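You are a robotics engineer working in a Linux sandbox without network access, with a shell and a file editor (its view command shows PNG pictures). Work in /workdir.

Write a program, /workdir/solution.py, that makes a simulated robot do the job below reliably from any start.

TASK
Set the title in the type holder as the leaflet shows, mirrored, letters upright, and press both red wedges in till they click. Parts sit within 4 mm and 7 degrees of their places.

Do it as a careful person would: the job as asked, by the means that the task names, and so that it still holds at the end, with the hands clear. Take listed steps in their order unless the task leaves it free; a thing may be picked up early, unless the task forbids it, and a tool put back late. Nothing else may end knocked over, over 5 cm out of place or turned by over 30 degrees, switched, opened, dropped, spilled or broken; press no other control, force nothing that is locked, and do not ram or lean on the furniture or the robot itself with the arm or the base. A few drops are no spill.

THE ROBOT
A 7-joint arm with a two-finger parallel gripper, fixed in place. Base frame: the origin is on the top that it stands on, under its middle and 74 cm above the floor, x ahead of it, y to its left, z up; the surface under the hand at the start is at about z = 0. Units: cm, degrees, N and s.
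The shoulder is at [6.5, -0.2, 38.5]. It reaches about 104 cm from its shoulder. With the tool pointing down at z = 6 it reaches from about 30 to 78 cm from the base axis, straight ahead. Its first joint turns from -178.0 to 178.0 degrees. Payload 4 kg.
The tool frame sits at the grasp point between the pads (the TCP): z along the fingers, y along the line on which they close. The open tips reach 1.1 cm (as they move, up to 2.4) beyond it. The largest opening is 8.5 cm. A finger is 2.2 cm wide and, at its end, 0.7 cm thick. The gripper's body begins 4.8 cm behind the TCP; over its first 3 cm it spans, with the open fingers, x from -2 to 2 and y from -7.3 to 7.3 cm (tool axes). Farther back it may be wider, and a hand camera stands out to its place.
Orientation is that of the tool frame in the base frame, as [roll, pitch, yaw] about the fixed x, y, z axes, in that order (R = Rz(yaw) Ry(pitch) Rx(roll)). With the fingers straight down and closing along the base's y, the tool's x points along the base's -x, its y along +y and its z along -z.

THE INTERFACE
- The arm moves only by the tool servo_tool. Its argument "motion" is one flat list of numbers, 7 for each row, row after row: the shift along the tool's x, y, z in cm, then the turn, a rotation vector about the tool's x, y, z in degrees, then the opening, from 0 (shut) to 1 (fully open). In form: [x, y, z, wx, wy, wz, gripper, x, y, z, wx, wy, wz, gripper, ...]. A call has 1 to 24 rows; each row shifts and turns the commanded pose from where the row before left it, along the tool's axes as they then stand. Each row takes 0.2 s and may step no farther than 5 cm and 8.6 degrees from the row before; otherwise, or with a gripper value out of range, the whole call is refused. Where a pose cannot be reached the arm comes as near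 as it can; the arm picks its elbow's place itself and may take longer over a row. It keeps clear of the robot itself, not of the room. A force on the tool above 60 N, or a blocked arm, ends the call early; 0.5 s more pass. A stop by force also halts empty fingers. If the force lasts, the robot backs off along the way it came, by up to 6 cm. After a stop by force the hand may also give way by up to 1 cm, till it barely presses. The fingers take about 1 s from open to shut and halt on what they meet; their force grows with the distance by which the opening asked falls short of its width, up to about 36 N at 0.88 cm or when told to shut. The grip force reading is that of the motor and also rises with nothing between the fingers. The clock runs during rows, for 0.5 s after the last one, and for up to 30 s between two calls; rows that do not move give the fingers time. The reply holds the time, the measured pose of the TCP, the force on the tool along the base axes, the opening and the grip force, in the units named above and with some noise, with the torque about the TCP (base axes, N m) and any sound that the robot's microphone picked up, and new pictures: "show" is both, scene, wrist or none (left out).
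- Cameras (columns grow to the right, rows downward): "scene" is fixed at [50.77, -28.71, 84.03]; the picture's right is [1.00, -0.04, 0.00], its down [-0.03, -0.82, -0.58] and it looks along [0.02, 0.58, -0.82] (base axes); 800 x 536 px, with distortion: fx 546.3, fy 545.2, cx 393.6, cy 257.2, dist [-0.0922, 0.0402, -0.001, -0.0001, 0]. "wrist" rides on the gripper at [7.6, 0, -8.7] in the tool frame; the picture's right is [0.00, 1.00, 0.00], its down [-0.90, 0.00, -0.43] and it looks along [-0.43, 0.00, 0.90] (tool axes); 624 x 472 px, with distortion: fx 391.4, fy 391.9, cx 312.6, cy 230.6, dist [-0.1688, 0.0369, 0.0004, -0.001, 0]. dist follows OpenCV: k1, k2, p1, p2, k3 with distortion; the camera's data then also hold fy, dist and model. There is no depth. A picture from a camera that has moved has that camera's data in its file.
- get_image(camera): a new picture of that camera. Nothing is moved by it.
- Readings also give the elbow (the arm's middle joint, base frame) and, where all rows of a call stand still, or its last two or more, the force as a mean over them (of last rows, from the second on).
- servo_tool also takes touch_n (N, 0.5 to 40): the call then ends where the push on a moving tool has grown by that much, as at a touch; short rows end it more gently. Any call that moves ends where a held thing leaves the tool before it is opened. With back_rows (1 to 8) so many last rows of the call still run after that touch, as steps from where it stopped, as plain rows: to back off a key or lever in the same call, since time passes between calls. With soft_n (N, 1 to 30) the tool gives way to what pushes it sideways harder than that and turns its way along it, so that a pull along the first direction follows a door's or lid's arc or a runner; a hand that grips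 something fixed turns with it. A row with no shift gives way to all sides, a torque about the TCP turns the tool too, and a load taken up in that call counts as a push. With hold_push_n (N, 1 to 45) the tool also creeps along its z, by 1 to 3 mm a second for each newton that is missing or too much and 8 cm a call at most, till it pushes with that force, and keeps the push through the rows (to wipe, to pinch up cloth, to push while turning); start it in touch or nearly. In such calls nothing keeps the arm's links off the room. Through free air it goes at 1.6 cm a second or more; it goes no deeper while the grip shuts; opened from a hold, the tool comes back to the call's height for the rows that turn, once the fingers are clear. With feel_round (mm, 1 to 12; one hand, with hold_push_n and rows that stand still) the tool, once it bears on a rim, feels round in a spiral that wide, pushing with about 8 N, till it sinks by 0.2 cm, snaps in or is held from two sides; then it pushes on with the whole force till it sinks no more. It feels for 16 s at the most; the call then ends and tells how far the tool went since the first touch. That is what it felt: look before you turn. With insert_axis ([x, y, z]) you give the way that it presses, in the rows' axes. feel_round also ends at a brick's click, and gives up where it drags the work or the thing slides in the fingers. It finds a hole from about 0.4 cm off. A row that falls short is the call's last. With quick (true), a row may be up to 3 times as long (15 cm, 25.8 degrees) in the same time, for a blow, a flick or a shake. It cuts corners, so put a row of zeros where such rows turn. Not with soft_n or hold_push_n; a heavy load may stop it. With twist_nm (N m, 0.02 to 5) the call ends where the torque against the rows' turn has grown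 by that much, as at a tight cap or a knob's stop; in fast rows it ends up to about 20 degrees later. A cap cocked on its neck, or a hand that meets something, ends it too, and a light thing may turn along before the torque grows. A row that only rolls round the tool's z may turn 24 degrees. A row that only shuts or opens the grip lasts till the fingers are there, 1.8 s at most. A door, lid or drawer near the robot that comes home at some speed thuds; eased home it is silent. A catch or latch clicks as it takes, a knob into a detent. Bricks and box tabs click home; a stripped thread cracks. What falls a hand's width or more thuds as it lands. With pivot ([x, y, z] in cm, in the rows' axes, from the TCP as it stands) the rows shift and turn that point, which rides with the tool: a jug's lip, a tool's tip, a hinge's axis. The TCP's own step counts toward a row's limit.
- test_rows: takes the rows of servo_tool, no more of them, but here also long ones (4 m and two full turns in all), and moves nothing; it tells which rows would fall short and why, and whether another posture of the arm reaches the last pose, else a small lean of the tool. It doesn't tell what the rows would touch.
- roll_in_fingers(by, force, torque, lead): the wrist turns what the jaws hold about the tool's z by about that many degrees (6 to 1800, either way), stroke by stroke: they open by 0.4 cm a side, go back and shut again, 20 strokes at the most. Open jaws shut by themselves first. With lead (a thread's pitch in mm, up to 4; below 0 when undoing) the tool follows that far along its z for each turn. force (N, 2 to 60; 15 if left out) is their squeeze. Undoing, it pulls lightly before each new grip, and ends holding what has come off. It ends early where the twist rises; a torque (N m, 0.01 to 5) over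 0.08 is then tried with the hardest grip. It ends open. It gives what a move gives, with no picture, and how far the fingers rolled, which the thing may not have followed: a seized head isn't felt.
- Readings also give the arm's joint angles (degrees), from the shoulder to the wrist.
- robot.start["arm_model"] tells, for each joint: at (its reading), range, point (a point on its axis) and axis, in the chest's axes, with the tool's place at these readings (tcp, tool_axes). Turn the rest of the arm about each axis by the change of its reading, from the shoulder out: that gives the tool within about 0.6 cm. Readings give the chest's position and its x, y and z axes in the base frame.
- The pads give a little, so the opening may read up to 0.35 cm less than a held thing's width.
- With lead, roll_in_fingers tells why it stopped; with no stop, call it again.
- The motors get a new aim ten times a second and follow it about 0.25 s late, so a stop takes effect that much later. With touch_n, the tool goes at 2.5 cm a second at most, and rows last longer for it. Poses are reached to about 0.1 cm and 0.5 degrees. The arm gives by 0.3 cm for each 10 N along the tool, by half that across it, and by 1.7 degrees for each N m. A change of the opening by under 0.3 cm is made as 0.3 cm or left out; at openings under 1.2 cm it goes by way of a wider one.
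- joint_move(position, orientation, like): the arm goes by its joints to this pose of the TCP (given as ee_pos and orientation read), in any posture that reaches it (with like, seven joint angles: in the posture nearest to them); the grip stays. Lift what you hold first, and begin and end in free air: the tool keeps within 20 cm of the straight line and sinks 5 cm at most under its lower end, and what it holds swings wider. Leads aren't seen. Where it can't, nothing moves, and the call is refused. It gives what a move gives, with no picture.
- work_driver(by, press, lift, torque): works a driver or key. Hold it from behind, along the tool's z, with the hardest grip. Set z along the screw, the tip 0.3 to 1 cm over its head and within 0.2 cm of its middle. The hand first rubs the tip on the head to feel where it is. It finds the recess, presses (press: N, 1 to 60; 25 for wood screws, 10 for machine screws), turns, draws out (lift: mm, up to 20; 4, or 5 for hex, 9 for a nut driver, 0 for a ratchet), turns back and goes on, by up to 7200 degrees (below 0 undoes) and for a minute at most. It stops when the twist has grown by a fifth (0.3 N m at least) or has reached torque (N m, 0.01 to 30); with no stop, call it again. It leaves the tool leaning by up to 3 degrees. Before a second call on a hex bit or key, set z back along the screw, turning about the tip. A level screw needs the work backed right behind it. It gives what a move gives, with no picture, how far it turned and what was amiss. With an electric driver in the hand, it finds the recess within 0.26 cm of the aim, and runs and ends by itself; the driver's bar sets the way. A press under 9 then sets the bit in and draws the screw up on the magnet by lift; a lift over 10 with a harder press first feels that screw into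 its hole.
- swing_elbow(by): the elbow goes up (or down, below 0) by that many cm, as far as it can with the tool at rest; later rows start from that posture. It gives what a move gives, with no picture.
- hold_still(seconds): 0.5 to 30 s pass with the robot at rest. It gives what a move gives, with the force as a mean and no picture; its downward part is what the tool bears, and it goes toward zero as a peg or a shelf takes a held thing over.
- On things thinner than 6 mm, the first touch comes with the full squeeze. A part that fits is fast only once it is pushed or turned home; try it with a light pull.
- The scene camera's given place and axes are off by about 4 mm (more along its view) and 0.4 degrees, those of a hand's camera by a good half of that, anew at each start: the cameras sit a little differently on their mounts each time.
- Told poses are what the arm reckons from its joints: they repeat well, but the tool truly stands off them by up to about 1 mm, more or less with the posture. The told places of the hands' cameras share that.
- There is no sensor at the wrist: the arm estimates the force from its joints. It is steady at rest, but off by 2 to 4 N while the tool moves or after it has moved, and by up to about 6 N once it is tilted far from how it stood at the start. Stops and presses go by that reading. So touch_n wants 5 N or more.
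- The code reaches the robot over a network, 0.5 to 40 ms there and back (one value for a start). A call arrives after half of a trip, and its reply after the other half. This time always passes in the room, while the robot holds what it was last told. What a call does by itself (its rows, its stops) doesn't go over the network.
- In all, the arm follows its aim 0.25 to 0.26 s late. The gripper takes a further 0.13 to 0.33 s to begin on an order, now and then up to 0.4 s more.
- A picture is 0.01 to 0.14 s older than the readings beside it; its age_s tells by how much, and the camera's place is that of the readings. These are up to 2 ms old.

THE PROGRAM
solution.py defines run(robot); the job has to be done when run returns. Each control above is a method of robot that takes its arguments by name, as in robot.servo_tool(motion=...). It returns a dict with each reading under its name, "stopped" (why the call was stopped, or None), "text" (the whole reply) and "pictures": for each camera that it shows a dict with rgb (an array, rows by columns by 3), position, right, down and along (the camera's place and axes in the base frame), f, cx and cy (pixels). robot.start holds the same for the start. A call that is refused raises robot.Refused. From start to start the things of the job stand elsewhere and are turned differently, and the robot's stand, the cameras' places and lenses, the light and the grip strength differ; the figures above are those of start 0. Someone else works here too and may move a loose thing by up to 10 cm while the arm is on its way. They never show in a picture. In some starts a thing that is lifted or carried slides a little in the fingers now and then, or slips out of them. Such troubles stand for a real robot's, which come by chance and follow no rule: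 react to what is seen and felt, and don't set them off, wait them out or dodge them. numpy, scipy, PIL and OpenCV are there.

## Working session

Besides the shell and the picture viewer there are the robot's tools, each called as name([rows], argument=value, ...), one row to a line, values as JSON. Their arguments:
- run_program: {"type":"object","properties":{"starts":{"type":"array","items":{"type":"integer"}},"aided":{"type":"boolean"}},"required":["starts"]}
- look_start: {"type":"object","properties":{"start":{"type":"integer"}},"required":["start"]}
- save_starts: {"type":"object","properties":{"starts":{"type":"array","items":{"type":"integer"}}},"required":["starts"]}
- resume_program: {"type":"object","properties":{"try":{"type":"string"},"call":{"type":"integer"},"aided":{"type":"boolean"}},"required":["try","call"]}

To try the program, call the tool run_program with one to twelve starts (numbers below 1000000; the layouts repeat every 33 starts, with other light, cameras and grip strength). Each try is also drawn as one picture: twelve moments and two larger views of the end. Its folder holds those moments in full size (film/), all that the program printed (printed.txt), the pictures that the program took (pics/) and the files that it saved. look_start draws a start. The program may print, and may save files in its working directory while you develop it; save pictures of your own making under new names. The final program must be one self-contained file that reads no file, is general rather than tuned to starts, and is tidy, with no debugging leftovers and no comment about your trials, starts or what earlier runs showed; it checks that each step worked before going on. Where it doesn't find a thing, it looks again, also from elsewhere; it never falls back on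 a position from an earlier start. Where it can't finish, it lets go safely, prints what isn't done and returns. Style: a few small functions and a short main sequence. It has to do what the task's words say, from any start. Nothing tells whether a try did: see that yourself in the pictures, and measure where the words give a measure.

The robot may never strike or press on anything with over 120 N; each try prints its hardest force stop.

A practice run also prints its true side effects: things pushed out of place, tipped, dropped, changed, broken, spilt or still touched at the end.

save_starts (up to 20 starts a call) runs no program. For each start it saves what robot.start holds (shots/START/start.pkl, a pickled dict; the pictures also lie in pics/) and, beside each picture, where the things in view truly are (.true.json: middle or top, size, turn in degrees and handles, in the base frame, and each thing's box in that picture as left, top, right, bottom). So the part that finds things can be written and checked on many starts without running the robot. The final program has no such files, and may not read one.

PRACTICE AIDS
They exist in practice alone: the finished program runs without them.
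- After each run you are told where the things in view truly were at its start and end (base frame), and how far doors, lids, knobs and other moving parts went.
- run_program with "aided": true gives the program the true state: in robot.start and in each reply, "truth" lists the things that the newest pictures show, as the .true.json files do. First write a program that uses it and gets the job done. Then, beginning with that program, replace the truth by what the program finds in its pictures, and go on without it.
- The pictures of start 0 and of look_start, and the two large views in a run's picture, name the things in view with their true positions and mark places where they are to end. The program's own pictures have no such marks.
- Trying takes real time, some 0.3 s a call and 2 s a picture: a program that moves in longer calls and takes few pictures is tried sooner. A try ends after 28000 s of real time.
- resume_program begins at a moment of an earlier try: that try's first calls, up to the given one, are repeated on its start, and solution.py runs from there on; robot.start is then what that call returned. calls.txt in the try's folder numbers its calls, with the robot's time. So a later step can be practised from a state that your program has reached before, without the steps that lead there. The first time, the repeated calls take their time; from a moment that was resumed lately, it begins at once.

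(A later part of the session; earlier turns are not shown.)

```bash
cd /workdir && cat src/p1.py src/p2.py
```

```text
"""Sets MINUTES / 2026 in the type holder, as the leaflet shows, and locks each line with a wedge.

Lengths are in cm, angles in degrees, poses are 4 x 4 matrices in the base frame.
A piece's own axes: x along the line, y towards the top of its letter, z towards its face.
"""
from collections import namedtuple
from contextlib import suppress
from functools import cache, cached_property
from itertools import product
from operator import itemgetter

import cv2
import numpy as np
from scipy.spatial.transform import Rotation

# The mirrored faces: width of the type, then the outlines of its glyph in 0.1 mm.
FACES = {
    "M": (2.2, "-97,75 -97,-75 -60,-75 -58,32 -15,-75 15,-75 58,32 60,-75 97,-75 97,75 43,75 0,-31 -43,75"),
    "I": (1.0, "-20,75 -20,-75 20,-75 20,75"),
    "N": (1.8, "80,75 35,75 -42,-33 -42,75 -80,75 -80,-75 -35,-75 42,33 42,-75 80,-75"),
    "U": (1.7, "-72,75 -72,-26 -64,-49 -42,-68 0,-75 42,-68 64,-49 72,-26 72,75 36,75 36,-22 25,-42 0,-48 "
               "-25,-42 -36,-22 -36,75"),
    "T": (1.6, "-69,75 -69,49 -18,49 -18,-75 18,-75 18,49 69,49 69,75"),
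    "E": (1.5, "-58,75 -58,49 26,49 26,13 -51,13 -51,-13 26,-13 26,-49 -61,-49 -61,-75 61,-75 61,75"),
    "S": (1.4, "-20,73 -42,62 -51,38 -25,33 -7,50 16,49 22,30 10,20 -39,4 -54,-18 -52,-47 -32,-69 -5,-75 "
               "26,-72 47,-57 55,-33 29,-29 18,-45 -7,-49 -25,-40 -23,-21 41,4 51,26 45,56 23,73"),
    "R": (1.9, "-34,75 -66,62 -81,36 -73,6 -44,-15 -86,-75 -43,-75 -2,-19 42,-19 42,-75 83,-75 83,75",
               "-40,30 -26,46 42,48 42,8 -28,9"),
    "2": (1.2, "-25,72 -44,52 -44,18 13,-48 -48,-48 -48,-75 48,-75 46,-44 -11,17 -15,40 0,50 14,41 19,29 "
               "47,32 38,60 14,75"),
    "0": (1.4, "0,75 -34,67 -54,40 -59,0 -54,-40 -34,-67 0,-75 34,-67 54,-40 59,0 54,40 34,67",
               "0,51 17,42 23,10 20,-37 0,-51 -17,-42 -23,-10 -20,37"),
    "6": (1.5, "-15,76 -45,65 -58,40 -25,36 -11,48 10,46 27,12 -6,23 -42,17 -62,-8 -61,-42 -36,-68 -2,-76 "
               "38,-66 61,-34 62,20 48,54 22,73", "-4,-2 17,-6 24,-26 10,-47 -14,-46 -26,-28 -21,-10"),
    "5": (1.1, "-35,75 -35,51 13,51 14,21 -12,25 -34,10 -42,-18 -35,-56 -10,-75 20,-71 37,-56 42,-34 19,-33 "
               "2,-50 -14,-36 -13,-9 2,0 19,-9 40,-8 36,75"),
}
LINES = ((2.7, [*"MINUTES", "wedge"]), (-2.3, ["spacer", *"2026", "spacer", "wedge"]))
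SPARES = "R5"
SLOT_END, SLOT_HALF_WIDTH, SLOT_FLOOR, HOLDER_TOP = 6.475, 0.97, 1.4, 2.4
TRAY_FLOOR, TRAY_RIM = 0.5, 1.4
SHOULDER, UPPER_ARM, FOREARM, HAND, FINGERTIP = np.array([6, 0, 38.5]), 42.1, 31.4, 31.0, 2.38
EYE, GAZE = np.array([7.6, 0, -8.7]), np.array([-0.43, 0, 0.9])  # the hand's camera, in the tool's axes
TRAVEL, HIGH = 9.8, 36  # heights of the grasp point that clear the pieces, and the leaflet
RANDOM = np.random.default_rng(0)
inverse, best = np.linalg.inv, itemgetter(0)


# held: the piece in the tool's axes; hand: the tool in the piece's; extra: opening beyond the width.
Grasp = namedtuple("Grasp", "held hand width extra leeway goal")


class Trouble(Exception):
    """A step did not go as planned."""


# ---------------------------------------------------------------- geometry

def frame(x=0, y=0, z=0, rx=0, ry=0, rz=0):
    """The pose (or stack of poses) with this shift and rotation vector."""
    values = np.stack(np.broadcast_arrays(x, y, z, rx, ry, rz), -1).astype(float)
    flat = values.reshape(-1, 6)
    poses = np.tile(np.eye(4), (len(flat), 1, 1))
    poses[:, :3, 3] = flat[:, :3]
    poses[:, :3, :3] = Rotation.from_rotvec(flat[:, 3:], degrees=True).as_matrix()
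    return poses.reshape(values.shape[:-1] + (4, 4))


def apply(poses, points):
    return points @ np.swapaxes(poses[..., :3, :3], -1, -2) + poses[..., None, :3, 3]


def grid(*axes):
    return np.stack(np.meshgrid(*axes, indexing="ij"), -1).reshape(-1, len(axes))


def wrap(angle):
    return (angle + 180) % 360 - 180


def bearing(vector):
    return np.degrees(np.arctan2(vector[1], vector[0]))


def apart(a, b):
    """Distance on the table between the origins of two poses."""
    return np.linalg.norm(a[..., :2, 3] - b[..., :2, 3], axis=-1)


def spots(centre, radius, step):
    offsets = grid(*[np.arange(-radius, radius + step / 2, step)] * 2)
    return offsets[np.hypot(*offsets.T) <= radius] + centre[:2, 3]


def turned(places, z, yaws, stand=np.eye(4)):
    """Poses at each of these places with each of these yaws."""
    return (frame(places[:, :1], places[:, 1:], np.reshape(z, (-1, 1)), rz=yaws) @ stand).reshape(-1, 4, 4)


def clearance(points, boxes):
    """How far each point keeps from the table and from the boxes, each a (pose, size); below 0 inside."""
    least = points[..., 2]
    for pose, size in boxes:
        least = np.minimum(least, (np.abs(apply(inverse(pose), points)) - np.divide(size, 2)).max(-1))
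    return least


def rectangle(x, y, half_x, half_y):
    return np.array([[-1, -1], [1, -1], [1, 1], [-1, 1]]) * [half_x, half_y] + [x, y]


def climb(score, spread, rounds=12, tries=120):
    """The step of about this spread that scores best, found by sampling ever more narrowly."""
    mean, shape = np.zeros(len(spread)), np.diag(np.square(spread, dtype=float))
    for _ in range(rounds):
        steps = RANDOM.multivariate_normal(mean, shape, tries, method="eigh")
        good = steps[np.argsort(score(steps))[-tries // 8:]] - mean
        mean, shape = mean + good.mean(0), 0.25 * shape + 0.75 * good.T @ good / len(good)
    return mean


class Shape:
    """A box of one tint, with outlines on its top face, cut into short edges for matching."""

    def __init__(self, size, tint, outlines=(), step=0.5):
        self.size, self.tint, self.vivid = np.array(size, float), tint, 0.15 if tint == "metal" else 1
        self.corners = grid(*[(-half, half) for half in self.size / 2])
        sides = [(a, b, np.diag(np.sign(a))[a == b]) for a, b in product(self.corners, repeat=2)
                 if (a == b).sum() == 2 and (a <= b).all()]
        for outline in outlines:
            points = np.c_[outline, np.full(len(outline), size[2] / 2)]
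            sides += [(a, b, [[0, 0, 1]] * 2) for a, b in zip(points, np.roll(points, 1, 0))]
        edges = []
        for a, b, normals in sides:
            cuts = np.linspace(a, b, int(np.linalg.norm(b - a) / step) + 2)
            edges += [(start, end, *normals) for start, end in zip(cuts, cuts[1:])]
        edges = np.array(edges, np.float32)
        self.ends, self.normals = edges[:, :2], edges[:, 2:].swapaxes(0, 1)


HOLDER = Shape((17, 12, HOLDER_TOP), "grey", [rectangle(0, 5.4, 6, 0.35)] +
               [rectangle(0, y, SLOT_END, SLOT_HALF_WIDTH) for y, _ in LINES], 0.9)
LEAFLET = Shape((42, 30.6, 0.02), "paper", [rectangle(0, -1.2, 20, 4.5), rectangle(0, -1.2, 6.7, 13.4)], 3)


# ---------------------------------------------------------------- pictures

def ramp(values, low, high):
    return np.clip((values - low) / (high - low), 0, 1)


def blurred(image, sigma):
    return cv2.GaussianBlur(image, (0, 0), sigma) if sigma else image


class View:
    """A picture, the camera that took it, and maps of its edges and tints."""

    def __init__(self, picture, mount=np.eye(4)):
        self.picture, self.maps = picture, {}
        self.told = frame(*picture["position"])
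        axes = np.transpose([picture["right"], picture["down"], picture["along"]])
        self.told[:3, :3] = Rotation.from_matrix(axes).as_matrix()
        self.pose = self.told @ mount
        self.logs = np.log(blurred(picture["rgb"].astype(np.float32), 0.7) + 8)
        self.free = np.ones(self.logs.shape[:2], np.float32)

    def cover(self, points):
        """Leaves out the part of the picture that a solid with these corners hides."""
        pixels = self.pixels(points)
        cv2.fillConvexPoly(self.free, cv2.convexHull(np.int32(np.c_[pixels.real, pixels.imag])), 0)

    def pixels(self, points, poses=np.eye(4)):
        """Where these points of a thing at these poses show, as column + 1j * row."""
        lens = self.picture
        local = apply((inverse(self.pose) @ poses).astype(np.float32), np.float32(points))
        depth = np.maximum(local[..., 2], 1)
        x, y = local[..., 0] / depth, local[..., 1] / depth
        k1, k2, p1, p2, k3 = map(float, lens["dist"])
        r2 = np.minimum(x * x + y * y, 1.5)
        gain = 1 + r2 * (k1 + r2 * (k2 + r2 * k3)) + 2 * (p1 * y + p2 * x)
        return (lens["cx"] + lens["f"] * (x * gain + p2 * r2)) + 1j * (lens["cy"] + lens["fy"] * (y * gain + p1 * r2))

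    def scale(self, pose):
        """Pixels to the cm at this pose."""
        return self.picture["f"] / np.linalg.norm((self.pose - pose)[:3, 3])

    def read(self, name, pixels, blur=0):
        if (name, blur) not in self.maps:
            self.maps[name, blur] = blurred(self.edges if name == "edges" else self.tint(name) * self.free, blur)
        image, block = self.maps[name, blur], np.resize(np.complex64(pixels), (pixels.size // 128 + 1, 128))
        values = cv2.remap(image, block[..., None].view(np.float32), None, cv2.INTER_LINEAR if blur else cv2.INTER_CUBIC)
        return values.reshape(block.size, -1)[:pixels.size].reshape(pixels.shape + image.shape[2:])

    @cached_property
    def edges(self):
        """The gradient with its angle doubled, evened out so that faint edges count too."""
        across, down = (cv2.Sobel(self.logs, -1, *order, scale=1 / 8) for order in ((1, 0), (0, 1)))
        field = np.dstack([(across ** 2 - down ** 2).sum(2), 2 * (across * down).sum(2)])
        level = blurred((across ** 2 + down ** 2).sum(2), 2.5)
        return field * (self.free / (2.5 * level + 0.0015))[..., None]

    def tint(self, name):
        red, green, blue = np.moveaxis(blurred(self.logs, 0.8), 2, 0)
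        cool, olive, light = blue - red, green - (red + blue) / 2, green - np.median(green)
        if name == "free":
            return np.ones_like(green)
        if name == "detail":
            return np.hypot(*np.moveaxis(self.edges, 2, 0))
        if name == "light":
            return np.exp(self.logs[..., :2].mean(2))
        if name == "blue":
            return ramp(cool, 0.25, 0.5)
        if name == "red":
            return ramp(-olive, 0.15, 0.3) * ramp(-cool, 0.3, 0.6)
        if name == "brass":
            return ramp(olive, 0.12, 0.22)
        if name == "paper":
            return ramp(light, 0.1, 0.4) * ramp(cool, -0.6, -0.4)
        if name == "metal":
            return ramp(cool, -0.3, -0.12) * np.maximum(ramp(-cool, -0.6, -0.4), ramp(light, 0.3, 0.6)) * ramp(light, -0.7, -0.3)
        if name == "grey":
            return ramp(cool, -0.35, -0.15) * ramp(-cool, -0.5, -0.3)


def match(views, shape, poses, blur=0, tinted=1):
    """How well the shape at each of these poses fits the edges and tints in the views."""
    if len(poses) > 3000:
        return np.concatenate([match(views, shape, part, blur, tinted) for part in np.array_split(poses, 2)])
    total = in_sight = 0
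    for view in views:
        ends = view.pixels(shape.ends.reshape(-1, 3), poses)
        middle, way = (ends[:, 1::2] + ends[:, ::2]) / 2, ends[:, 1::2] - ends[:, ::2] + 1e-6
        eye = np.float32((inverse(poses) @ view.pose)[:, :3, 3])
        first, second = (eye @ normals.T > (normals * shape.ends[:, 0]).sum(1) for normals in shape.normals)
        length, rim = np.abs(way) * (first | second) + 1e-6, np.abs(way) * (first ^ second) + 1e-6
        field, doubled = view.read("edges", middle, blur), way / way.conj()
        along = -(field[..., 0] * doubled.real + field[..., 1] * doubled.imag) * np.hypot(1, 0.8 * blur)
        total += np.average(along, 1, length)
        in_sight += np.average(view.read("free", middle, 0.7), 1, length)
        if tinted:
            centre = view.pixels(np.zeros((1, 3)), poses)
            core, inner, outer = (view.read(shape.tint, centre + (middle - centre) * scale, blur)
                                  for scale in (0.45, 0.85, 1.2))
            total += tinted * shape.vivid * np.average((core + inner) / 2 - outer, 1, rim)
    return total / np.maximum(in_sight, 0.45 * len(views))


def adjust(score, pose, spread, **effort):
    """The best scoring pose near this one; spread is along and about the base axes."""
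    def moved(steps):
        poses = frame(*steps.T)
        poses[..., :3, :3] = poses[..., :3, :3] @ pose[:3, :3]
        poses[..., :3, 3] += pose[:3, 3]
        return poses
    return moved(climb(lambda steps: score(moved(steps)), spread, **effort))


def search(views, shape, seeds, step, blur, keep=4):
    """(score, pose), the best first, after shifting and turning the most promising seeds on the table."""
    scores, found = match(views, shape, seeds, blur), []
    reach = np.linalg.norm(shape.size[:2]) / 2
    spread = np.array([step, step, 0, 0, 0, np.degrees(step / reach)]) / 2
    for _ in range(keep):
        pose = seeds[scores.argmax()]
        scores[np.abs(apply(seeds, shape.corners) - apply(pose, shape.corners)).max((1, 2)) < 2.5 * step] = -9
        pose = adjust(lambda poses: match(views, shape, poses, blur / 2), pose, spread, rounds=6)
        pose = adjust(lambda poses: match(views, shape, poses, 0.7), pose, spread / 3, rounds=6)
        found.append((match(views, shape, pose[None], 0.7)[0], pose))
    return sorted(found, key=best, reverse=True)


def find_trays(views, centre, reach):
    """The blue tray floors within reach of the centre, as (pose, size), the largest first."""
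    steps = np.arange(-reach, reach, 0.2)
    points = grid(steps + centre[0, 3], steps + centre[1, 3], [TRAY_FLOOR])
    blue = np.max([view.read("blue", view.pixels(points).reshape(len(steps), -1)) for view in views], 0)
    blue = cv2.morphologyEx(np.uint8(blue > 0.5), cv2.MORPH_CLOSE, np.ones((15, 15)))
    trays = []
    for contour in cv2.findContours(blue, cv2.RETR_EXTERNAL, cv2.CHAIN_APPROX_SIMPLE)[0]:
        (x, y), size, yaw = cv2.minAreaRect(np.float32(points[contour[:, 0] @ [1, len(steps)], :2]))
        if 11 < min(size) and max(size) < 26:
            trays.append((frame(x, y, rz=yaw), np.array(size)))
    return sorted(trays, key=lambda tray: -tray[1].prod())


def find_holder(views, centre, radius):
    """(score, pose) of the holder; its stripe and slots tell which way round it is."""
    blur = 0.35 * views[0].scale(centre)
    pose = search(views, HOLDER, turned(spots(centre, radius, 1), HOLDER_TOP / 2, np.arange(0, 180, 6)), 1, blur)[0][1]
    both_ways = [pose @ frame(0, shift, rz=turn) for turn in (0, 180) for shift in (-0.4, 0, 0.4)]
    return max((search(views, HOLDER, pose[None], 0.5, blur / 2, 1)[0] for pose in both_ways), key=best)


def find_leaflet(views, holder):
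    """(score, pose) of the leaflet, which leans back somewhere round the holder and faces it."""
    seeds = turned(spots(holder, 45, 1.5), 13.2, np.arange(0, 360, 5), frame(rx=60))
    beside, _, ahead = (inverse(seeds) @ holder)[:, :3, 3].T
    return search(views, LEAFLET, seeds[(np.abs(beside) < 21) & (ahead > 8)], 2, 3, 8)[0]


def find_red_spots(views, holder):
    """Places round the holder where something small and red lies, the nearest first."""
    places, found = spots(holder, 55, 0.5), []
    red = np.max([view.read("red", view.pixels(np.c_[places, np.ones(len(places))]), 2) for view in views], 0)
    while red.max() > 0.4 and len(found) < 6:
        near = np.hypot(*(places - places[red.argmax()]).T) < 3
        if red[near].mean() < 0.6:
            found.append(frame(*places[red.argmax()]))
        red[near] = 0
    return sorted(found, key=lambda spot: apart(spot, holder))


def calibrate(views, holder):
    """How the hand camera sits off its told place, and the holder's pose, from views all round it."""
    values = np.zeros(9)

    def score(steps, blur):
        mounts, holders = frame(*steps[:, :6].T), holder @ frame(*steps[:, 6:8].T, rz=steps[:, 8])
        fits = [match([view], HOLDER, view.pose @ inverse(view.told @ mounts) @ holders, blur, 0) for view in views]
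        return np.mean(fits, 0) - 0.002 * np.square(steps[:, :6]).sum(1)

    for blur, spread in ((5, 0.3), (2.5, 0.15), (1, 0.06), (0, 0.03)):
        values = values + climb(lambda steps: score(values + steps, blur), spread * np.array([1, 1, 1, 2, 2, 2, 1, 1, 3]), 20, 200)
    return score(values[None], 0.7)[0], frame(*values[:6]), holder @ frame(*values[6:8], rz=values[8])


# ---------------------------------------------------------------- pieces

# The six ways a box can rest: upright, on either x side, on either y side, face down.
STANDS = np.array([frame(), frame(ry=90), frame(ry=-90), frame(rz=90) @ frame(rx=90), frame(rz=90) @ frame(rx=-90),
                   frame(rx=180)])
FACE_HEIGHT = 1.46


class Piece:
    """One loose part: where it was last seen, whether that still holds, and whether its head end is known."""

    def __init__(self, name):
        self.name, self.pose, self.trail = name, None, []
        self.known, self.headed, self.locked, self.failures = False, True, False, 0
        if name in FACES:
            self.shape = Shape((FACES[name][0], 1.8, 2.8), "brass")
        else:
            self.shape = Shape((1.4, 1.8, 3.4), "red") if name == "wedge" else Shape((2.95, 1.8, 2.5), "metal")
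        self.size = self.shape.size

    def stand(self):
        """Index of the nearest way of resting, and whether it rests so without a tilt."""
        level = STANDS[:, 2, :3] @ self.pose[2, :3]
        return int(level.argmax()), bool(level.max() > 0.995)

    def upright(self):
        return self.stand() == (0, True)

    def height(self, pose):
        return np.abs(pose[2, :3]) @ self.size


@cache
def glyph(name, scale):
    """The face of a type as a picture with this many pixels to the cm; rows run along its y."""
    outlines = [np.array([point.split(",") for point in text.split()], float) for text in FACES[name][1:]]
    pixels = np.round(np.maximum(np.abs(outlines[0]).max(0) + 8, 40) * scale / 50)
    canvas = np.zeros(np.int32(pixels[::-1] * 8), np.float32)
    cv2.fillPoly(canvas, [np.int32(128 * (outline * scale / 100 + pixels / 2) - 8) for outline in outlines], 1, shift=4)
    return cv2.resize(blurred(canvas, 0.24 * scale), np.int32(pixels), interpolation=cv2.INTER_AREA)


def face_plane(rows, columns, scale):
    """The pixel centres of a picture that lies in the face of a type."""
    return grid([FACE_HEIGHT], *[(np.arange(count) - (count - 1) / 2) / scale for count in (rows, columns)])[:, ::-1]


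def facing(view, poses, axis):
    """Cosine between an axis of a piece and the way to the camera; 0 where the piece is out of sight."""
    eye = (inverse(poses) @ view.pose)[:, :3, 3]
    in_sight = view.read("free", view.pixels(np.array([[0, 0, 1.4]]), poses))[:, 0] > 0.5
    return eye[:, axis] / np.linalg.norm(eye, axis=1) * in_sight


def likeness(views, name, poses):
    """Correlation of a glyph with what shows on the face, and the weight of the views that see it."""
    pattern, total, weights = glyph(name, 16), 0, 1e-6
    points, pattern = face_plane(*pattern.shape, 16), (pattern.ravel() - pattern.mean()) / pattern.std()
    for view in views:
        seen, weight = view.read("light", view.pixels(points, poses)), ramp(facing(view, poses, 2), 0.25, 0.55)
        total += weight * (seen @ pattern) / len(pattern) / np.hypot(seen.std(1), 0.15 * seen.mean(1) + 1)
        weights += weight
    return total / weights, weights


def ribbing(views, poses):
    """Strength of the three ribs below a wedge's head, and the weight of the views that see them."""
    heights, total, weights = np.linspace(0.35, 1.4, 28), 0, 1e-6
    wave = np.hanning(len(heights)) * np.exp(2j * np.pi * heights / 0.275)
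    for view, side in product(views, (-1, 1)):
        pixels = view.pixels(grid(np.linspace(-0.4, 0.4, 11), [0.92 * side], heights), poses)
        profile = np.log(view.read("light", pixels).clip(1)).reshape(len(poses), -1, len(heights)).mean(1)
        weight = ramp(side * facing(view, poses, 1), 0.25, 0.55)
        total += weight * np.abs(np.gradient(profile, axis=1) @ wave)
        weights += weight
    return total / weights, weights


def face_seeds(view, name, centre, radius):
    """Rough poses of upright types round this centre, which also gives their height."""
    scale, seeds = 12, []
    count, pattern = int(2 * scale * (radius + 1.3)), glyph(name, scale)
    for yaw in range(0, 360, 10):
        pose = frame(*centre[:3, 3], rz=yaw)
        picture = view.read("light", view.pixels(face_plane(count, count, scale), pose).reshape(count, count))
        scores = cv2.matchTemplate(picture, pattern, cv2.TM_CCOEFF_NORMED)
        peaks = np.argwhere((scores > 0.6) & (scores == cv2.dilate(scores, np.ones((9, 9)))))
        seeds += list(pose @ frame(*((peaks - (np.array(scores.shape) - 1) / 2) / scale).T[::-1]))
    return np.reshape(seeds, (-1, 4, 4))


def refit(views, piece, pose, play=0.15):
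    """(score, pose) of a piece that lies about as expected; 1 is a good score."""
    upright = pose[2, 2] > 0.995
    if upright and piece.name in FACES:
        stages = [lambda poses: likeness(views, piece.name, poses)[0] / 0.9] * 2
    else:
        shape, shift = piece.shape, np.eye(4)
        if upright and abs(pose[2, 3] - piece.size[2] / 2 - SLOT_FLOOR) < 0.3:  # in a slot only its top shows
            shape, shift = Shape((*piece.size[:2], 0.4), shape.tint), frame(z=piece.size[2] / 2 - 0.2)
        stages = [lambda poses, blur=blur, tinted=tinted: match(views, shape, poses @ shift, blur, tinted) / 0.58
                  for blur, tinted in ((2, 0.7), (0.7, 0.3))]
    for score, spread in zip(stages, (play, 0.04)):
        pose = adjust(score, pose, spread * np.array([1, 1, 0, 0, 0, 30]), rounds=7, tries=96)
    return score(pose[None])[0], pose


def way_round(views, piece, pose, expected):
    """The pose, of those that fill the same box, that its markings bear out, and whether they show its head."""
    turns = range(0, 360, 90 if abs(piece.size[0] - piece.size[1]) < 0.35 else 180)
    poses = np.array([pose @ frame(rx=over) @ frame(rz=turn) for over in (0, 180) for turn in turns])
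    if piece.name in FACES:
        strength, weight = likeness(views, piece.name, poses)
        marks = (strength - 0.35) * np.minimum(weight, 1)
    elif piece.name == "wedge":
        strength, weight = ribbing(views, poses)
        marks = (strength - strength.mean()) / (strength.mean() + 0.02) * np.minimum(weight, 1) / 2
    else:
        marks = poses[:, 2, 2]
    choice = np.argmax(marks + 0.02 * (poses * expected)[:, :3, :3].sum((1, 2)))
    return poses[choice], piece.name == "spacer" or bool(np.ptp(marks.reshape(2, -1).max(1)) > 0.25)
```

```bash
cd /workdir && cat src/p3.py src/p4.py
```

```text
# ---------------------------------------------------------------- the arm

def tool(stances):
    """Tool poses of stances: x, y, z, the bearing of the camera's side, and a lean that raises the camera."""
    x, y, z, yaw, lean = np.moveaxis(np.asarray(stances, float), -1, 0)
    return frame(x, y, z, rz=yaw) @ frame(rx=180) @ frame(ry=lean)


def stance_of(pose, twist=0):
    """The stance of a tool pose, with the wrist wound by about this twist."""
    ahead = bearing(pose[:3, 3] - SHOULDER) + twist
    lean = np.degrees(np.arctan2(pose[2, 0], -pose[2, 2]))
    return np.array([*pose[:3, 3], ahead + wrap(bearing(pose[:, 1]) + 90 - ahead), lean])


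def strain(stances):
    """How awkward each stance is for the arm with its elbow up; infinite out of reach."""
    poses = tool(stances)
    x, y, z = np.moveaxis(poses[..., :3, 3] - HAND * poses[..., :3, 2] - SHOULDER, -1, 0)
    span, swing = np.sqrt(x * x + y * y + z * z), np.arctan2(y, x)
    slope = np.arctan2(z, np.hypot(x, y)) - np.arccos(np.clip((span ** 2 + FOREARM ** 2 - UPPER_ARM ** 2) / (2 * span * FOREARM), -1, 1))
    forearm = np.stack([np.cos(slope) * np.cos(swing), np.cos(slope) * np.sin(swing), np.sin(slope)], -1)
    flex = np.degrees(np.arccos(np.clip((forearm * poses[..., :3, 2]).sum(-1), -1, 1)))
    folded_back = poses[..., 2, 2] > forearm[..., 2] - 0.05
    twist = np.abs(np.asarray(stances)[..., 3] - np.degrees(swing))
    cost = ramp(np.abs(span - 50), 19, 23) + ramp(flex, 85, 110) + 2 * ramp(twist, 120, 190) ** 2 + folded_back * ramp(-flex, -45, -25)
    return np.where((span > 26) & (span < 72.7) & (flex < 110) & (twist < 195), cost, np.inf)


def finger_blocks(opening):
    """(low corner, high corner) of the blocks that make up both fingers, in the tool's axes."""
    tip, inner = np.interp(opening, (3, 5.5, 8.5), (FINGERTIP, 2.05, 1.1)), opening / 2
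    blocks = [(1.1, inner, inner + 0.7, tip - 0.9, tip), (1.1, inner, inner + 1.3, tip - 4, tip - 0.9),
              (1.9, inner - 0.3, min(inner + 4.2, 7.3), tip - 7.5, tip - 4.2)]
    return [((-x, side * near, back), (x, side * far, front)) for x, near, far, back, front in blocks for side in (-1, 1)]


@cache
def hand_points(*openings):
    """Points all over the fingers at these openings, the gripper's body, the wrist and the camera."""
    blocks = [block for opening in openings for block in finger_blocks(opening)]
    fingers = [grid(np.linspace(a[0], b[0], 7), (a[1], b[1]), np.linspace(a[2], b[2], 3)) for a, b in blocks]
    body = grid((-4.2, 0, 4.2), (-4.2, 0, 4.2), (-9, -14, -19, -24, -29, -34))
    cameras = grid((-8, 6, 8.5, 10.5), (-2.2, 2.2), (-8, -12.5)), grid([8.5], (-4.6, 0, 4.6), (-15, -21))
    return np.vstack([*fingers, body, *cameras])


def in_between(stances, pace):
    """The stances, one for each row, along straight legs through these."""
    rows = []
    for a, b in zip(stances, stances[1:]):
        count = int(max(np.linalg.norm((b - a)[:3]) / pace, np.linalg.norm((b - a)[3:]) / 7.5)) + 1
        rows += list(np.linspace(a, b, count + 1)[1:])
    return np.array(rows)


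class Arm:
    """Moves the tool from stance to stance, works the fingers and takes the hand camera's pictures."""

    def __init__(self, robot):
        self.robot, self.reply, self.opening, self.mount = robot, robot.start, 8.5, np.eye(4)
        self.held, self.clicks = None, 0
        self.stance = stance_of(self.pose(), self.reply["joint angles"][6])

    def pose(self):
        pose = frame(*self.reply["ee_pos"])
        pose[:3, :3] = Rotation.from_euler("xyz", self.reply["orientation"], degrees=True).as_matrix()
        return pose

    def twist(self):
        return self.stance[3] - bearing(self.stance[:3] - SHOULDER)

    def raised(self, stance):
        """This stance, at least so high that the fingers and what they hold clear the pieces."""
        height = TRAVEL if self.held is None else TRAVEL + max(self.held[2, 3] - FINGERTIP, 0)
        return np.r_[stance[:2], max(stance[2], height), stance[3:]]

    def rows(self, stances):
        poses = np.concatenate([self.pose()[None], tool(stances)])
        steps = inverse(poses[:-1]) @ poses[1:]
        turns = Rotation.from_matrix(steps[:, :3, :3]).as_rotvec(degrees=True)
        return np.c_[steps[:, :3, 3], turns, np.full(len(steps), self.opening / 8.5)]

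    def straight(self, count, step=0):
        """Rows that each go this far along the fingers."""
        return np.tile([0, 0, step, 0, 0, 0, self.opening / 8.5], (count, 1))

    def send(self, rows, **options):
        """Runs the rows and tells why they were stopped, if they were."""
        self.reply = self.robot.servo_tool(motion=np.ravel(rows).tolist(), **{"show": "none", **options})
        self.stance = stance_of(self.pose(), self.twist())
        self.clicks += "snap" in str(self.reply.get("heard"))
        if self.held is not None and self.reply["grip_width"] < 0.4:
            raise Trouble("it slipped out of the fingers")
        return self.reply["stopped"]

    def go(self, *stances, pace=4.0, touch=None):
        """Moves through the stances; with touch (N) it stops at a contact, and tells whether there was one."""
        path = in_between([self.stance, *stances], pace)
        rows = np.vstack([self.rows(path), self.straight(1)])
        for first in range(0, len(rows), 24):
            self.stance = path[min(first + 12, len(path) - 1)]
            stopped = self.send(rows[first:first + 24], **({"touch_n": touch} if touch else {}))
            if touch and stopped and "as was asked" in stopped:
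                return True
            if stopped:
                raise Trouble(stopped)
        if np.linalg.norm((self.stance - stances[-1]) / (1, 1, 1, 4, 4)) > 1:
            raise Trouble("the arm fell short of its aim")
        return False

    def can_follow(self, stances):
        path = in_between([self.stance, *stances], 4)
        path = path[np.unique(np.linspace(0, len(path) - 1, 24).astype(int))]
        return not self.robot.test_rows(motion=self.rows(path).ravel().tolist()).get("would fall short")

    def rise(self):
        if self.raised(self.stance)[2] > self.stance[2] + 0.3:
            self.go(self.raised(self.stance), pace=2)

    def grip(self, opening):
        """Sets the fingers and returns the width that they reach."""
        self.opening = opening
        self.send(self.straight(1))
        self.send(self.straight(2))
        return self.reply["grip_width"]

    def unwind(self, ahead):
        """Goes high up at this bearing, into the arm's plain posture."""
        with suppress(Trouble):
            self.go(np.r_[self.stance[:2], max(HIGH, self.stance[2]), self.stance[3:]])
        if self.stance[2] < HIGH - 8:
            raise Trouble("the arm cannot rise from where it is")
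        pose = tool([*(SHOULDER + frame(rz=ahead)[:3, 0] * 48)[:2], HIGH, ahead, 0])
        self.reply = self.robot.joint_move(
            position=pose[:3, 3].tolist(), like=[ahead, 26, 0, 84, 0, 70, 0],
            orientation=Rotation.from_matrix(pose[:3, :3]).as_euler("xyz", degrees=True).tolist())
        self.stance = stance_of(self.pose())

    def look(self):
        self.send(self.straight(1), show="wrist")
        view = View(self.reply["pictures"]["wrist"], self.mount)
        for low, high in finger_blocks(self.reply["grip_width"]):
            view.cover(apply(self.pose(), grid(*zip(low, high))))
        return view


# ---------------------------------------------------------------- the bench

class Bench:
    """What is known of the things on the table, and moving about among them."""

    def __init__(self, robot):
        self.arm = Arm(robot)
        self.holder, self.leaflet, self.trays, self.red_spots = None, None, [], []
        self.pieces = [Piece(name) for name in [*LINES[0][1], *LINES[1][1], *SPARES]]
        self.busy = self.pieces[0]  # the piece that is being dealt with

    def ground(self):
        """The holder and the trays, as boxes."""
        rest = 8.5 - SLOT_END
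        edges = [-6, *sorted(y + side * SLOT_HALF_WIDTH for y, _ in LINES for side in (-1, 1)), 6]
        boxes = [(self.holder @ frame(z=-HOLDER_TOP / 2), (17, 12, 2 * SLOT_FLOOR))]
        boxes += [(self.holder @ frame(y=(a + b) / 2), (17, b - a, HOLDER_TOP)) for a, b in zip(edges[::2], edges[1::2])]
        boxes += [(self.holder @ frame(x=side * (8.5 - rest / 2)), (rest, 12, HOLDER_TOP)) for side in (-1, 1)]
        for pose, (x, y) in self.trays:
            boxes.append((pose, (x, y, 2 * TRAY_FLOOR)))
            boxes += [(pose @ frame(x=side * (x + 0.7) / 2), (0.7, y + 1.4, 2 * TRAY_RIM)) for side in (-1, 1)]
            boxes += [(pose @ frame(y=side * (y + 0.7) / 2), (x + 1.4, 0.7, 2 * TRAY_RIM)) for side in (-1, 1)]
        return boxes

    def support(self, places):
        """Height of what a piece would rest on at these places."""
        heights = np.zeros(len(places))
        for pose, size in self.ground():
            over = (np.abs(apply(inverse(pose), np.c_[places, heights])[:, :2]) < np.divide(size[:2], 2)).all(1)
            heights[over] = np.maximum(heights[over], pose[2, 3] + size[2] / 2)
        return heights

    def tall_things(self):
        """The leaflet with its prop, and the robot's stand, with room to spare."""
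        return [(self.leaflet @ frame(z=-9), (45, 33, 21)), (frame(2.4, 5), (24, 38, 24))]

    def obstacles(self, piece):
        others = [(other.pose, other.size) for other in self.pieces if other is not piece and other.known]
        return self.ground() + self.tall_things() + others

    def others(self, piece):
        """Poses of the other pieces whose places are known."""
        return np.reshape([other.pose for other in self.pieces if other is not piece and other.known], (-1, 4, 4))

    def free_spots(self, piece=None):
        """Bare places on the table before the holder, in easy reach, the best first."""
        front = frame(*self.holder[:2, 3], rz=bearing(self.leaflet[:, 0]))
        places = frame(*apply(front, grid(np.arange(-14, 15, 2), np.arange(-26, -13, 2), [0])).T)
        taken = np.concatenate([self.others(piece), [self.holder], [pose for pose, _ in self.trays]])
        room = apart(places[:, None], taken) - np.r_[np.zeros(len(self.others(piece))), 10, np.full(len(self.trays), 10)]
        cost = np.maximum(np.abs(apart(places, frame(*SHOULDER)) - 50) - 8, 0) - np.minimum(room.min(1), 12)
        return places[np.argsort(cost + 0.1 * apart(places, self.holder))]

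    def on_holder(self, piece):
        return piece.known and self.support(piece.pose[None, :2, 3])[0] > 1 and apart(piece.pose, self.holder) < 10

    def routes(self, goal, piece):
        """Ways to a stance that keep clear of tall things; a held piece goes over as little as it can."""
        start = self.arm.stance
        corners = np.array([start[:2], goal[:2], self.free_spots()[0, :2, 3]])
        shares = [(a, b, 5 - a - b) for a in range(6) for b in range(6 - a)]
        routes = [[goal]] + [[np.r_[via, z, start[3:]], np.r_[via, z, goal[3:]], goal]
                             for via in np.dot(shares, corners) / 5 for z in (min(start[2], goal[2]), HIGH)]
        routes.append([np.r_[start[:2], HIGH, start[3:]], np.r_[goal[:2], HIGH, goal[3:]], goal])
        costs = []
        for route in routes:
            path = in_between([start, *route], 2)
            poses, cost = tool(path), 1 + strain(path)
            if piece:
                cost += 6 * (apart(poses[:, None], self.others(piece)) < 3.5).sum(1) + 2 * (self.support(path[:, :2]) > 1)
            room = clearance(apply(poses, hand_points(8.5)), self.tall_things()).min(1)
            costs.append(cost[1:].sum() if room.min() >= min(0, room[0], room[-1]) else np.inf)
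        return [routes[index] for index in np.argsort(costs)[:6] if np.isfinite(costs[index])]

    def travel(self, goal, piece=None):
        """Goes to a stance above the pieces, if need be by way of the arm's plain posture."""
        for unwound in (False, True):
            if unwound:
                self.arm.unwind(bearing(goal[:3] - SHOULDER))
            for route in self.routes(goal, piece):
                if self.arm.can_follow(route):
                    return self.arm.go(*route, pace=2.5 if piece else 4.5)
        raise Trouble("there is no way to that place")

    def look_round(self, centre, distance, count, lean=0):
        """Views of a place from this many sides, with the camera at this distance and about this lean."""
        ahead = bearing(centre[:3, 3] - SHOULDER)
        stances = grid(*centre[:2, 3, None], [1.5], ahead + np.arange(-135, 136, 15), np.arange(-15, 46, 15))
        stances[:, :3] = apply(tool(stances), -(EYE + distance * GAZE)[None])[:, 0]
        stances[:, 2] = np.maximum(stances[:, 2], TRAVEL)
        room = clearance(apply(tool(stances), hand_points(8.5)), self.tall_things()).min(1)
        stances = stances[(room > 0) & (strain(stances) < 1.2)]
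        if not len(stances):
            raise Trouble("that place is out of sight")
        eyes, cost = apply(tool(stances), EYE[None])[:, 0], 4 * strain(stances) + 0.2 * np.abs(stances[:, 4] - lean)
        chosen = [np.argmin(cost + 0.1 * np.abs(stances[:, 3] - ahead))]
        while len(chosen) < count:
            chosen.append(np.argmax(np.linalg.norm(eyes[:, None] - eyes[chosen], axis=2).min(1) - cost))
        self.arm.rise()
        if self.arm.held is None:
            self.arm.opening = 8.5
        views = []
        for stance in sorted(stances[np.unique(chosen)], key=itemgetter(3), reverse=bool(self.arm.twist() > 0)):
            self.travel(stance)
            views.append(self.arm.look())
        return views

    def find_upright(self, views, pieces, centre, radius):
        """Finds the types among these pieces that stand round the centre, by their faces."""
        found = []
        levels = np.unique(np.round(self.support(spots(centre, radius, 0.5)), 1))
        for piece in {piece.name: piece for piece in pieces if piece.name in FACES}.values():
            seeds = np.concatenate([face_seeds(view, piece.name, frame(*centre[:2, 3], level + 1.4), radius)
                                    for view, level in product(views, levels)])
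            seeds = seeds[np.abs(seeds[:, 2, 3] - 1.4 - self.support(seeds[:, :2, 3])) < 0.1]
            scores = likeness(views, piece.name, seeds)[0] if len(seeds) else np.zeros(1)
            while scores.max() > 0.5 and len(found) < 60:
                seed = seeds[scores.argmax()]
                scores[apart(seeds, seed) < 1] = 0
                found.append((*refit(views, piece, seed), piece.name))
        for score, pose, name in sorted(found, key=best, reverse=True):
            twins = [piece for piece in pieces if piece.name == name and not piece.known]
            if score > 0.82 and twins and (apart(self.others(None), pose) > 0.9).all():
                self.note(views, min(twins, key=lambda twin: 0 if twin.pose is None else apart(twin.pose, pose)), pose)

    def misfit(self, piece, pose):
        """A penalty for a pose at which the piece would float, or cut into something."""
        points = piece.shape.ends[:, 0]
        room = clearance(apply(pose, np.vstack([points, points / 2])), self.obstacles(piece)).min()
        return np.clip(room - 0.2, 0, 0.2) if room > -0.3 else np.inf

    def find_box(self, views, piece, centre, radius):
        """Finds a piece round the centre by its outline, however it lies."""
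        shape, blur, places = piece.shape, 0.15 * views[0].scale(centre), spots(centre, radius, 0.4)
        points = np.c_[places, self.support(places) + 0.8]
        points = points[clearance(points, [(other.pose, other.size + 0.8) for other in self.pieces if other.known]) > 0]
        tint, detail = (np.mean([view.read(name, view.pixels(points), spread * blur) for view in views], 0)
                        for name, spread in ((shape.tint, 1.5), ("detail", 5)))
        points = points[np.argsort(-(tint + 0.2) * detail)[:800]]
        seeds = [turned(points[:, :2], points[:, 2] - 0.8 + piece.height(stand) / 2, np.arange(0, 180, 15), stand)
                 for stand in STANDS[[0, 1, 3]]]
        fits = search(views, shape, np.concatenate(seeds), 0.4, blur, 8)
        for _, pose in fits[:4]:
            for spread, fine in ((0.3, blur), (0.08, 0.7)):
                pose = adjust(lambda poses: match(views, shape, poses, fine), pose,
                              spread * np.array([1, 1, 1, 60, 60, 60]), rounds=14, tries=200)
            fits.append((match(views, shape, pose[None], 0.7)[0] - 0.1, pose))
        score, pose = max(((score - self.misfit(piece, pose), pose) for score, pose in fits), key=best)
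        if score > 0.4 + 0.25 * shape.vivid:
            self.note(views, piece, pose)

    def note(self, views, piece, pose):
        expected = frame(rz=bearing(self.leaflet[:, 0])) if piece.pose is None else piece.pose
        piece.pose, piece.headed = way_round(views, piece, pose, expected)
        piece.known = True
        piece.trail.append(piece.pose)

    def confirm(self, views, piece, play=0.15):
        """Checks that a piece still lies where it is thought to, and measures it afresh."""
        score, pose = refit(views, piece, piece.pose, play)
        piece.known = bool(score > 0.7)
        if piece.known:
            piece.pose = pose
        return piece.known

    def survey(self, centre, radius, wanted=()):
        """Looks round a place, checks the pieces that should be there and looks for the wanted ones."""
        views = self.look_round(centre, 2.4 * radius, 3, -15 if radius < 9 else 0)
        for pose, size in find_trays(views, centre, 30):
            self.trays = [(pose, size) if apart(pose, old[0]) < 11 and size.prod() > 300 else old for old in self.trays]
        if apart(centre, self.holder) < 9:
            self.check_holder(views)
        near = [piece for piece in self.pieces if piece.known and apart(piece.pose, centre) < radius - 1]
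        missing = [piece for piece in near if not piece.locked and not self.confirm(views, piece)]
        self.find_upright(views, [piece for piece in self.pieces if not piece.known], centre, radius)
        for piece in [*wanted, *missing]:
            if not piece.known:
                self.find_box(views, piece, centre, radius)

    def locate(self, piece):
        """Looks for a piece where it was last, then farther afield."""
        places = [(pose, radius) for pose in piece.trail[:-3:-1] for radius in (8, 14)]
        places += [(pose, 8) for pose in self.red_spots if piece.name == "wedge" and (apart(self.others(piece), pose) > 2.5).all()]
        places += [(pose, 15) for pose, _ in self.trays] + [(self.holder, 15), (self.free_spots()[0], 15)]
        for centre, radius in places:
            with suppress(Trouble):
                self.survey(centre, radius, [piece])
            if piece.known:
                return
        raise Trouble("it is nowhere to be seen")

    def check_holder(self, views):
        """Measures the holder afresh; where it has been moved, looks for it again."""
        for _ in range(3):
            pose = self.holder
            for blur, spread in ((2, 0.1), (0, 0.03)):
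                pose = adjust(lambda poses: match(views, HOLDER, poses, blur, 0) - apart(poses, self.holder) ** 2,
                              pose, spread * np.array([1, 1, 0, 0, 0, 6]), rounds=8)
            if match(views, HOLDER, pose[None], 0.7, 0)[0] > 0.33:
                return self.move_holder(pose)
            score, pose = find_holder(self.look_round(self.holder, 34, 2, 15), self.holder, 12)
            if score > 0.7:
                self.move_holder(pose)
            views = self.look_round(self.holder, 22, 3)
        raise Trouble("the holder is nowhere to be seen")

    def move_holder(self, pose):
        for piece in filter(self.on_holder, self.pieces):
            piece.pose = pose @ inverse(self.holder) @ piece.pose
        self.holder = pose

    def overviews(self):
        """The fixed camera's view, again with the arm elsewhere, then the hand camera's from high above."""
        arm, views = self.arm, []
        yield [View(arm.robot.start["pictures"]["scene"])]
        for ahead in (65, 35, 5, -25):
            arm.unwind(ahead)
            arm.go(arm.stance + [0, 0, 12, 0, 25])
            views.append(arm.look())
            yield [View(arm.robot.get_image(camera="scene")["pictures"]["scene"])]
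        yield views

    def get_bearings(self):
        """Finds the trays, the holder, the leaflet and anything red, and calibrates the hand's camera."""
        for views in self.overviews():
            self.trays = find_trays(views, frame(40), 70)[:2]
            if len(self.trays) == 2:
                score, self.holder = find_holder(views, (self.trays[0][0] + self.trays[1][0]) / 2, 18)
                sheet, self.leaflet = find_leaflet(views, self.holder)
                if score > 0.7 and sheet > 0.6:
                    break
        else:
            raise Trouble("the holder, the trays and the leaflet were not all found")
        self.red_spots = find_red_spots(views, self.holder)
        self.arm.unwind(bearing(self.holder[:3, 3] - SHOULDER))
        for _ in range(3):
            self.holder = find_holder(self.look_round(self.holder, 34, 1, 15), self.holder, 12)[1]
            views = self.look_round(self.holder, 30, 2, 15) + self.look_round(self.holder, 20, 4)
            score, mount, holder = calibrate(views, self.holder)
            if score > 0.4:
                self.arm.mount, self.holder = mount, holder
                return
        raise Trouble("the holder could not be measured")

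    def take_stock(self):
        """Looks into both trays; the spacers and wedges are with the figures."""
        for pose, _ in list(self.trays):
            self.survey(pose, 13, [piece for piece in self.pieces if piece.name not in FACES])
```

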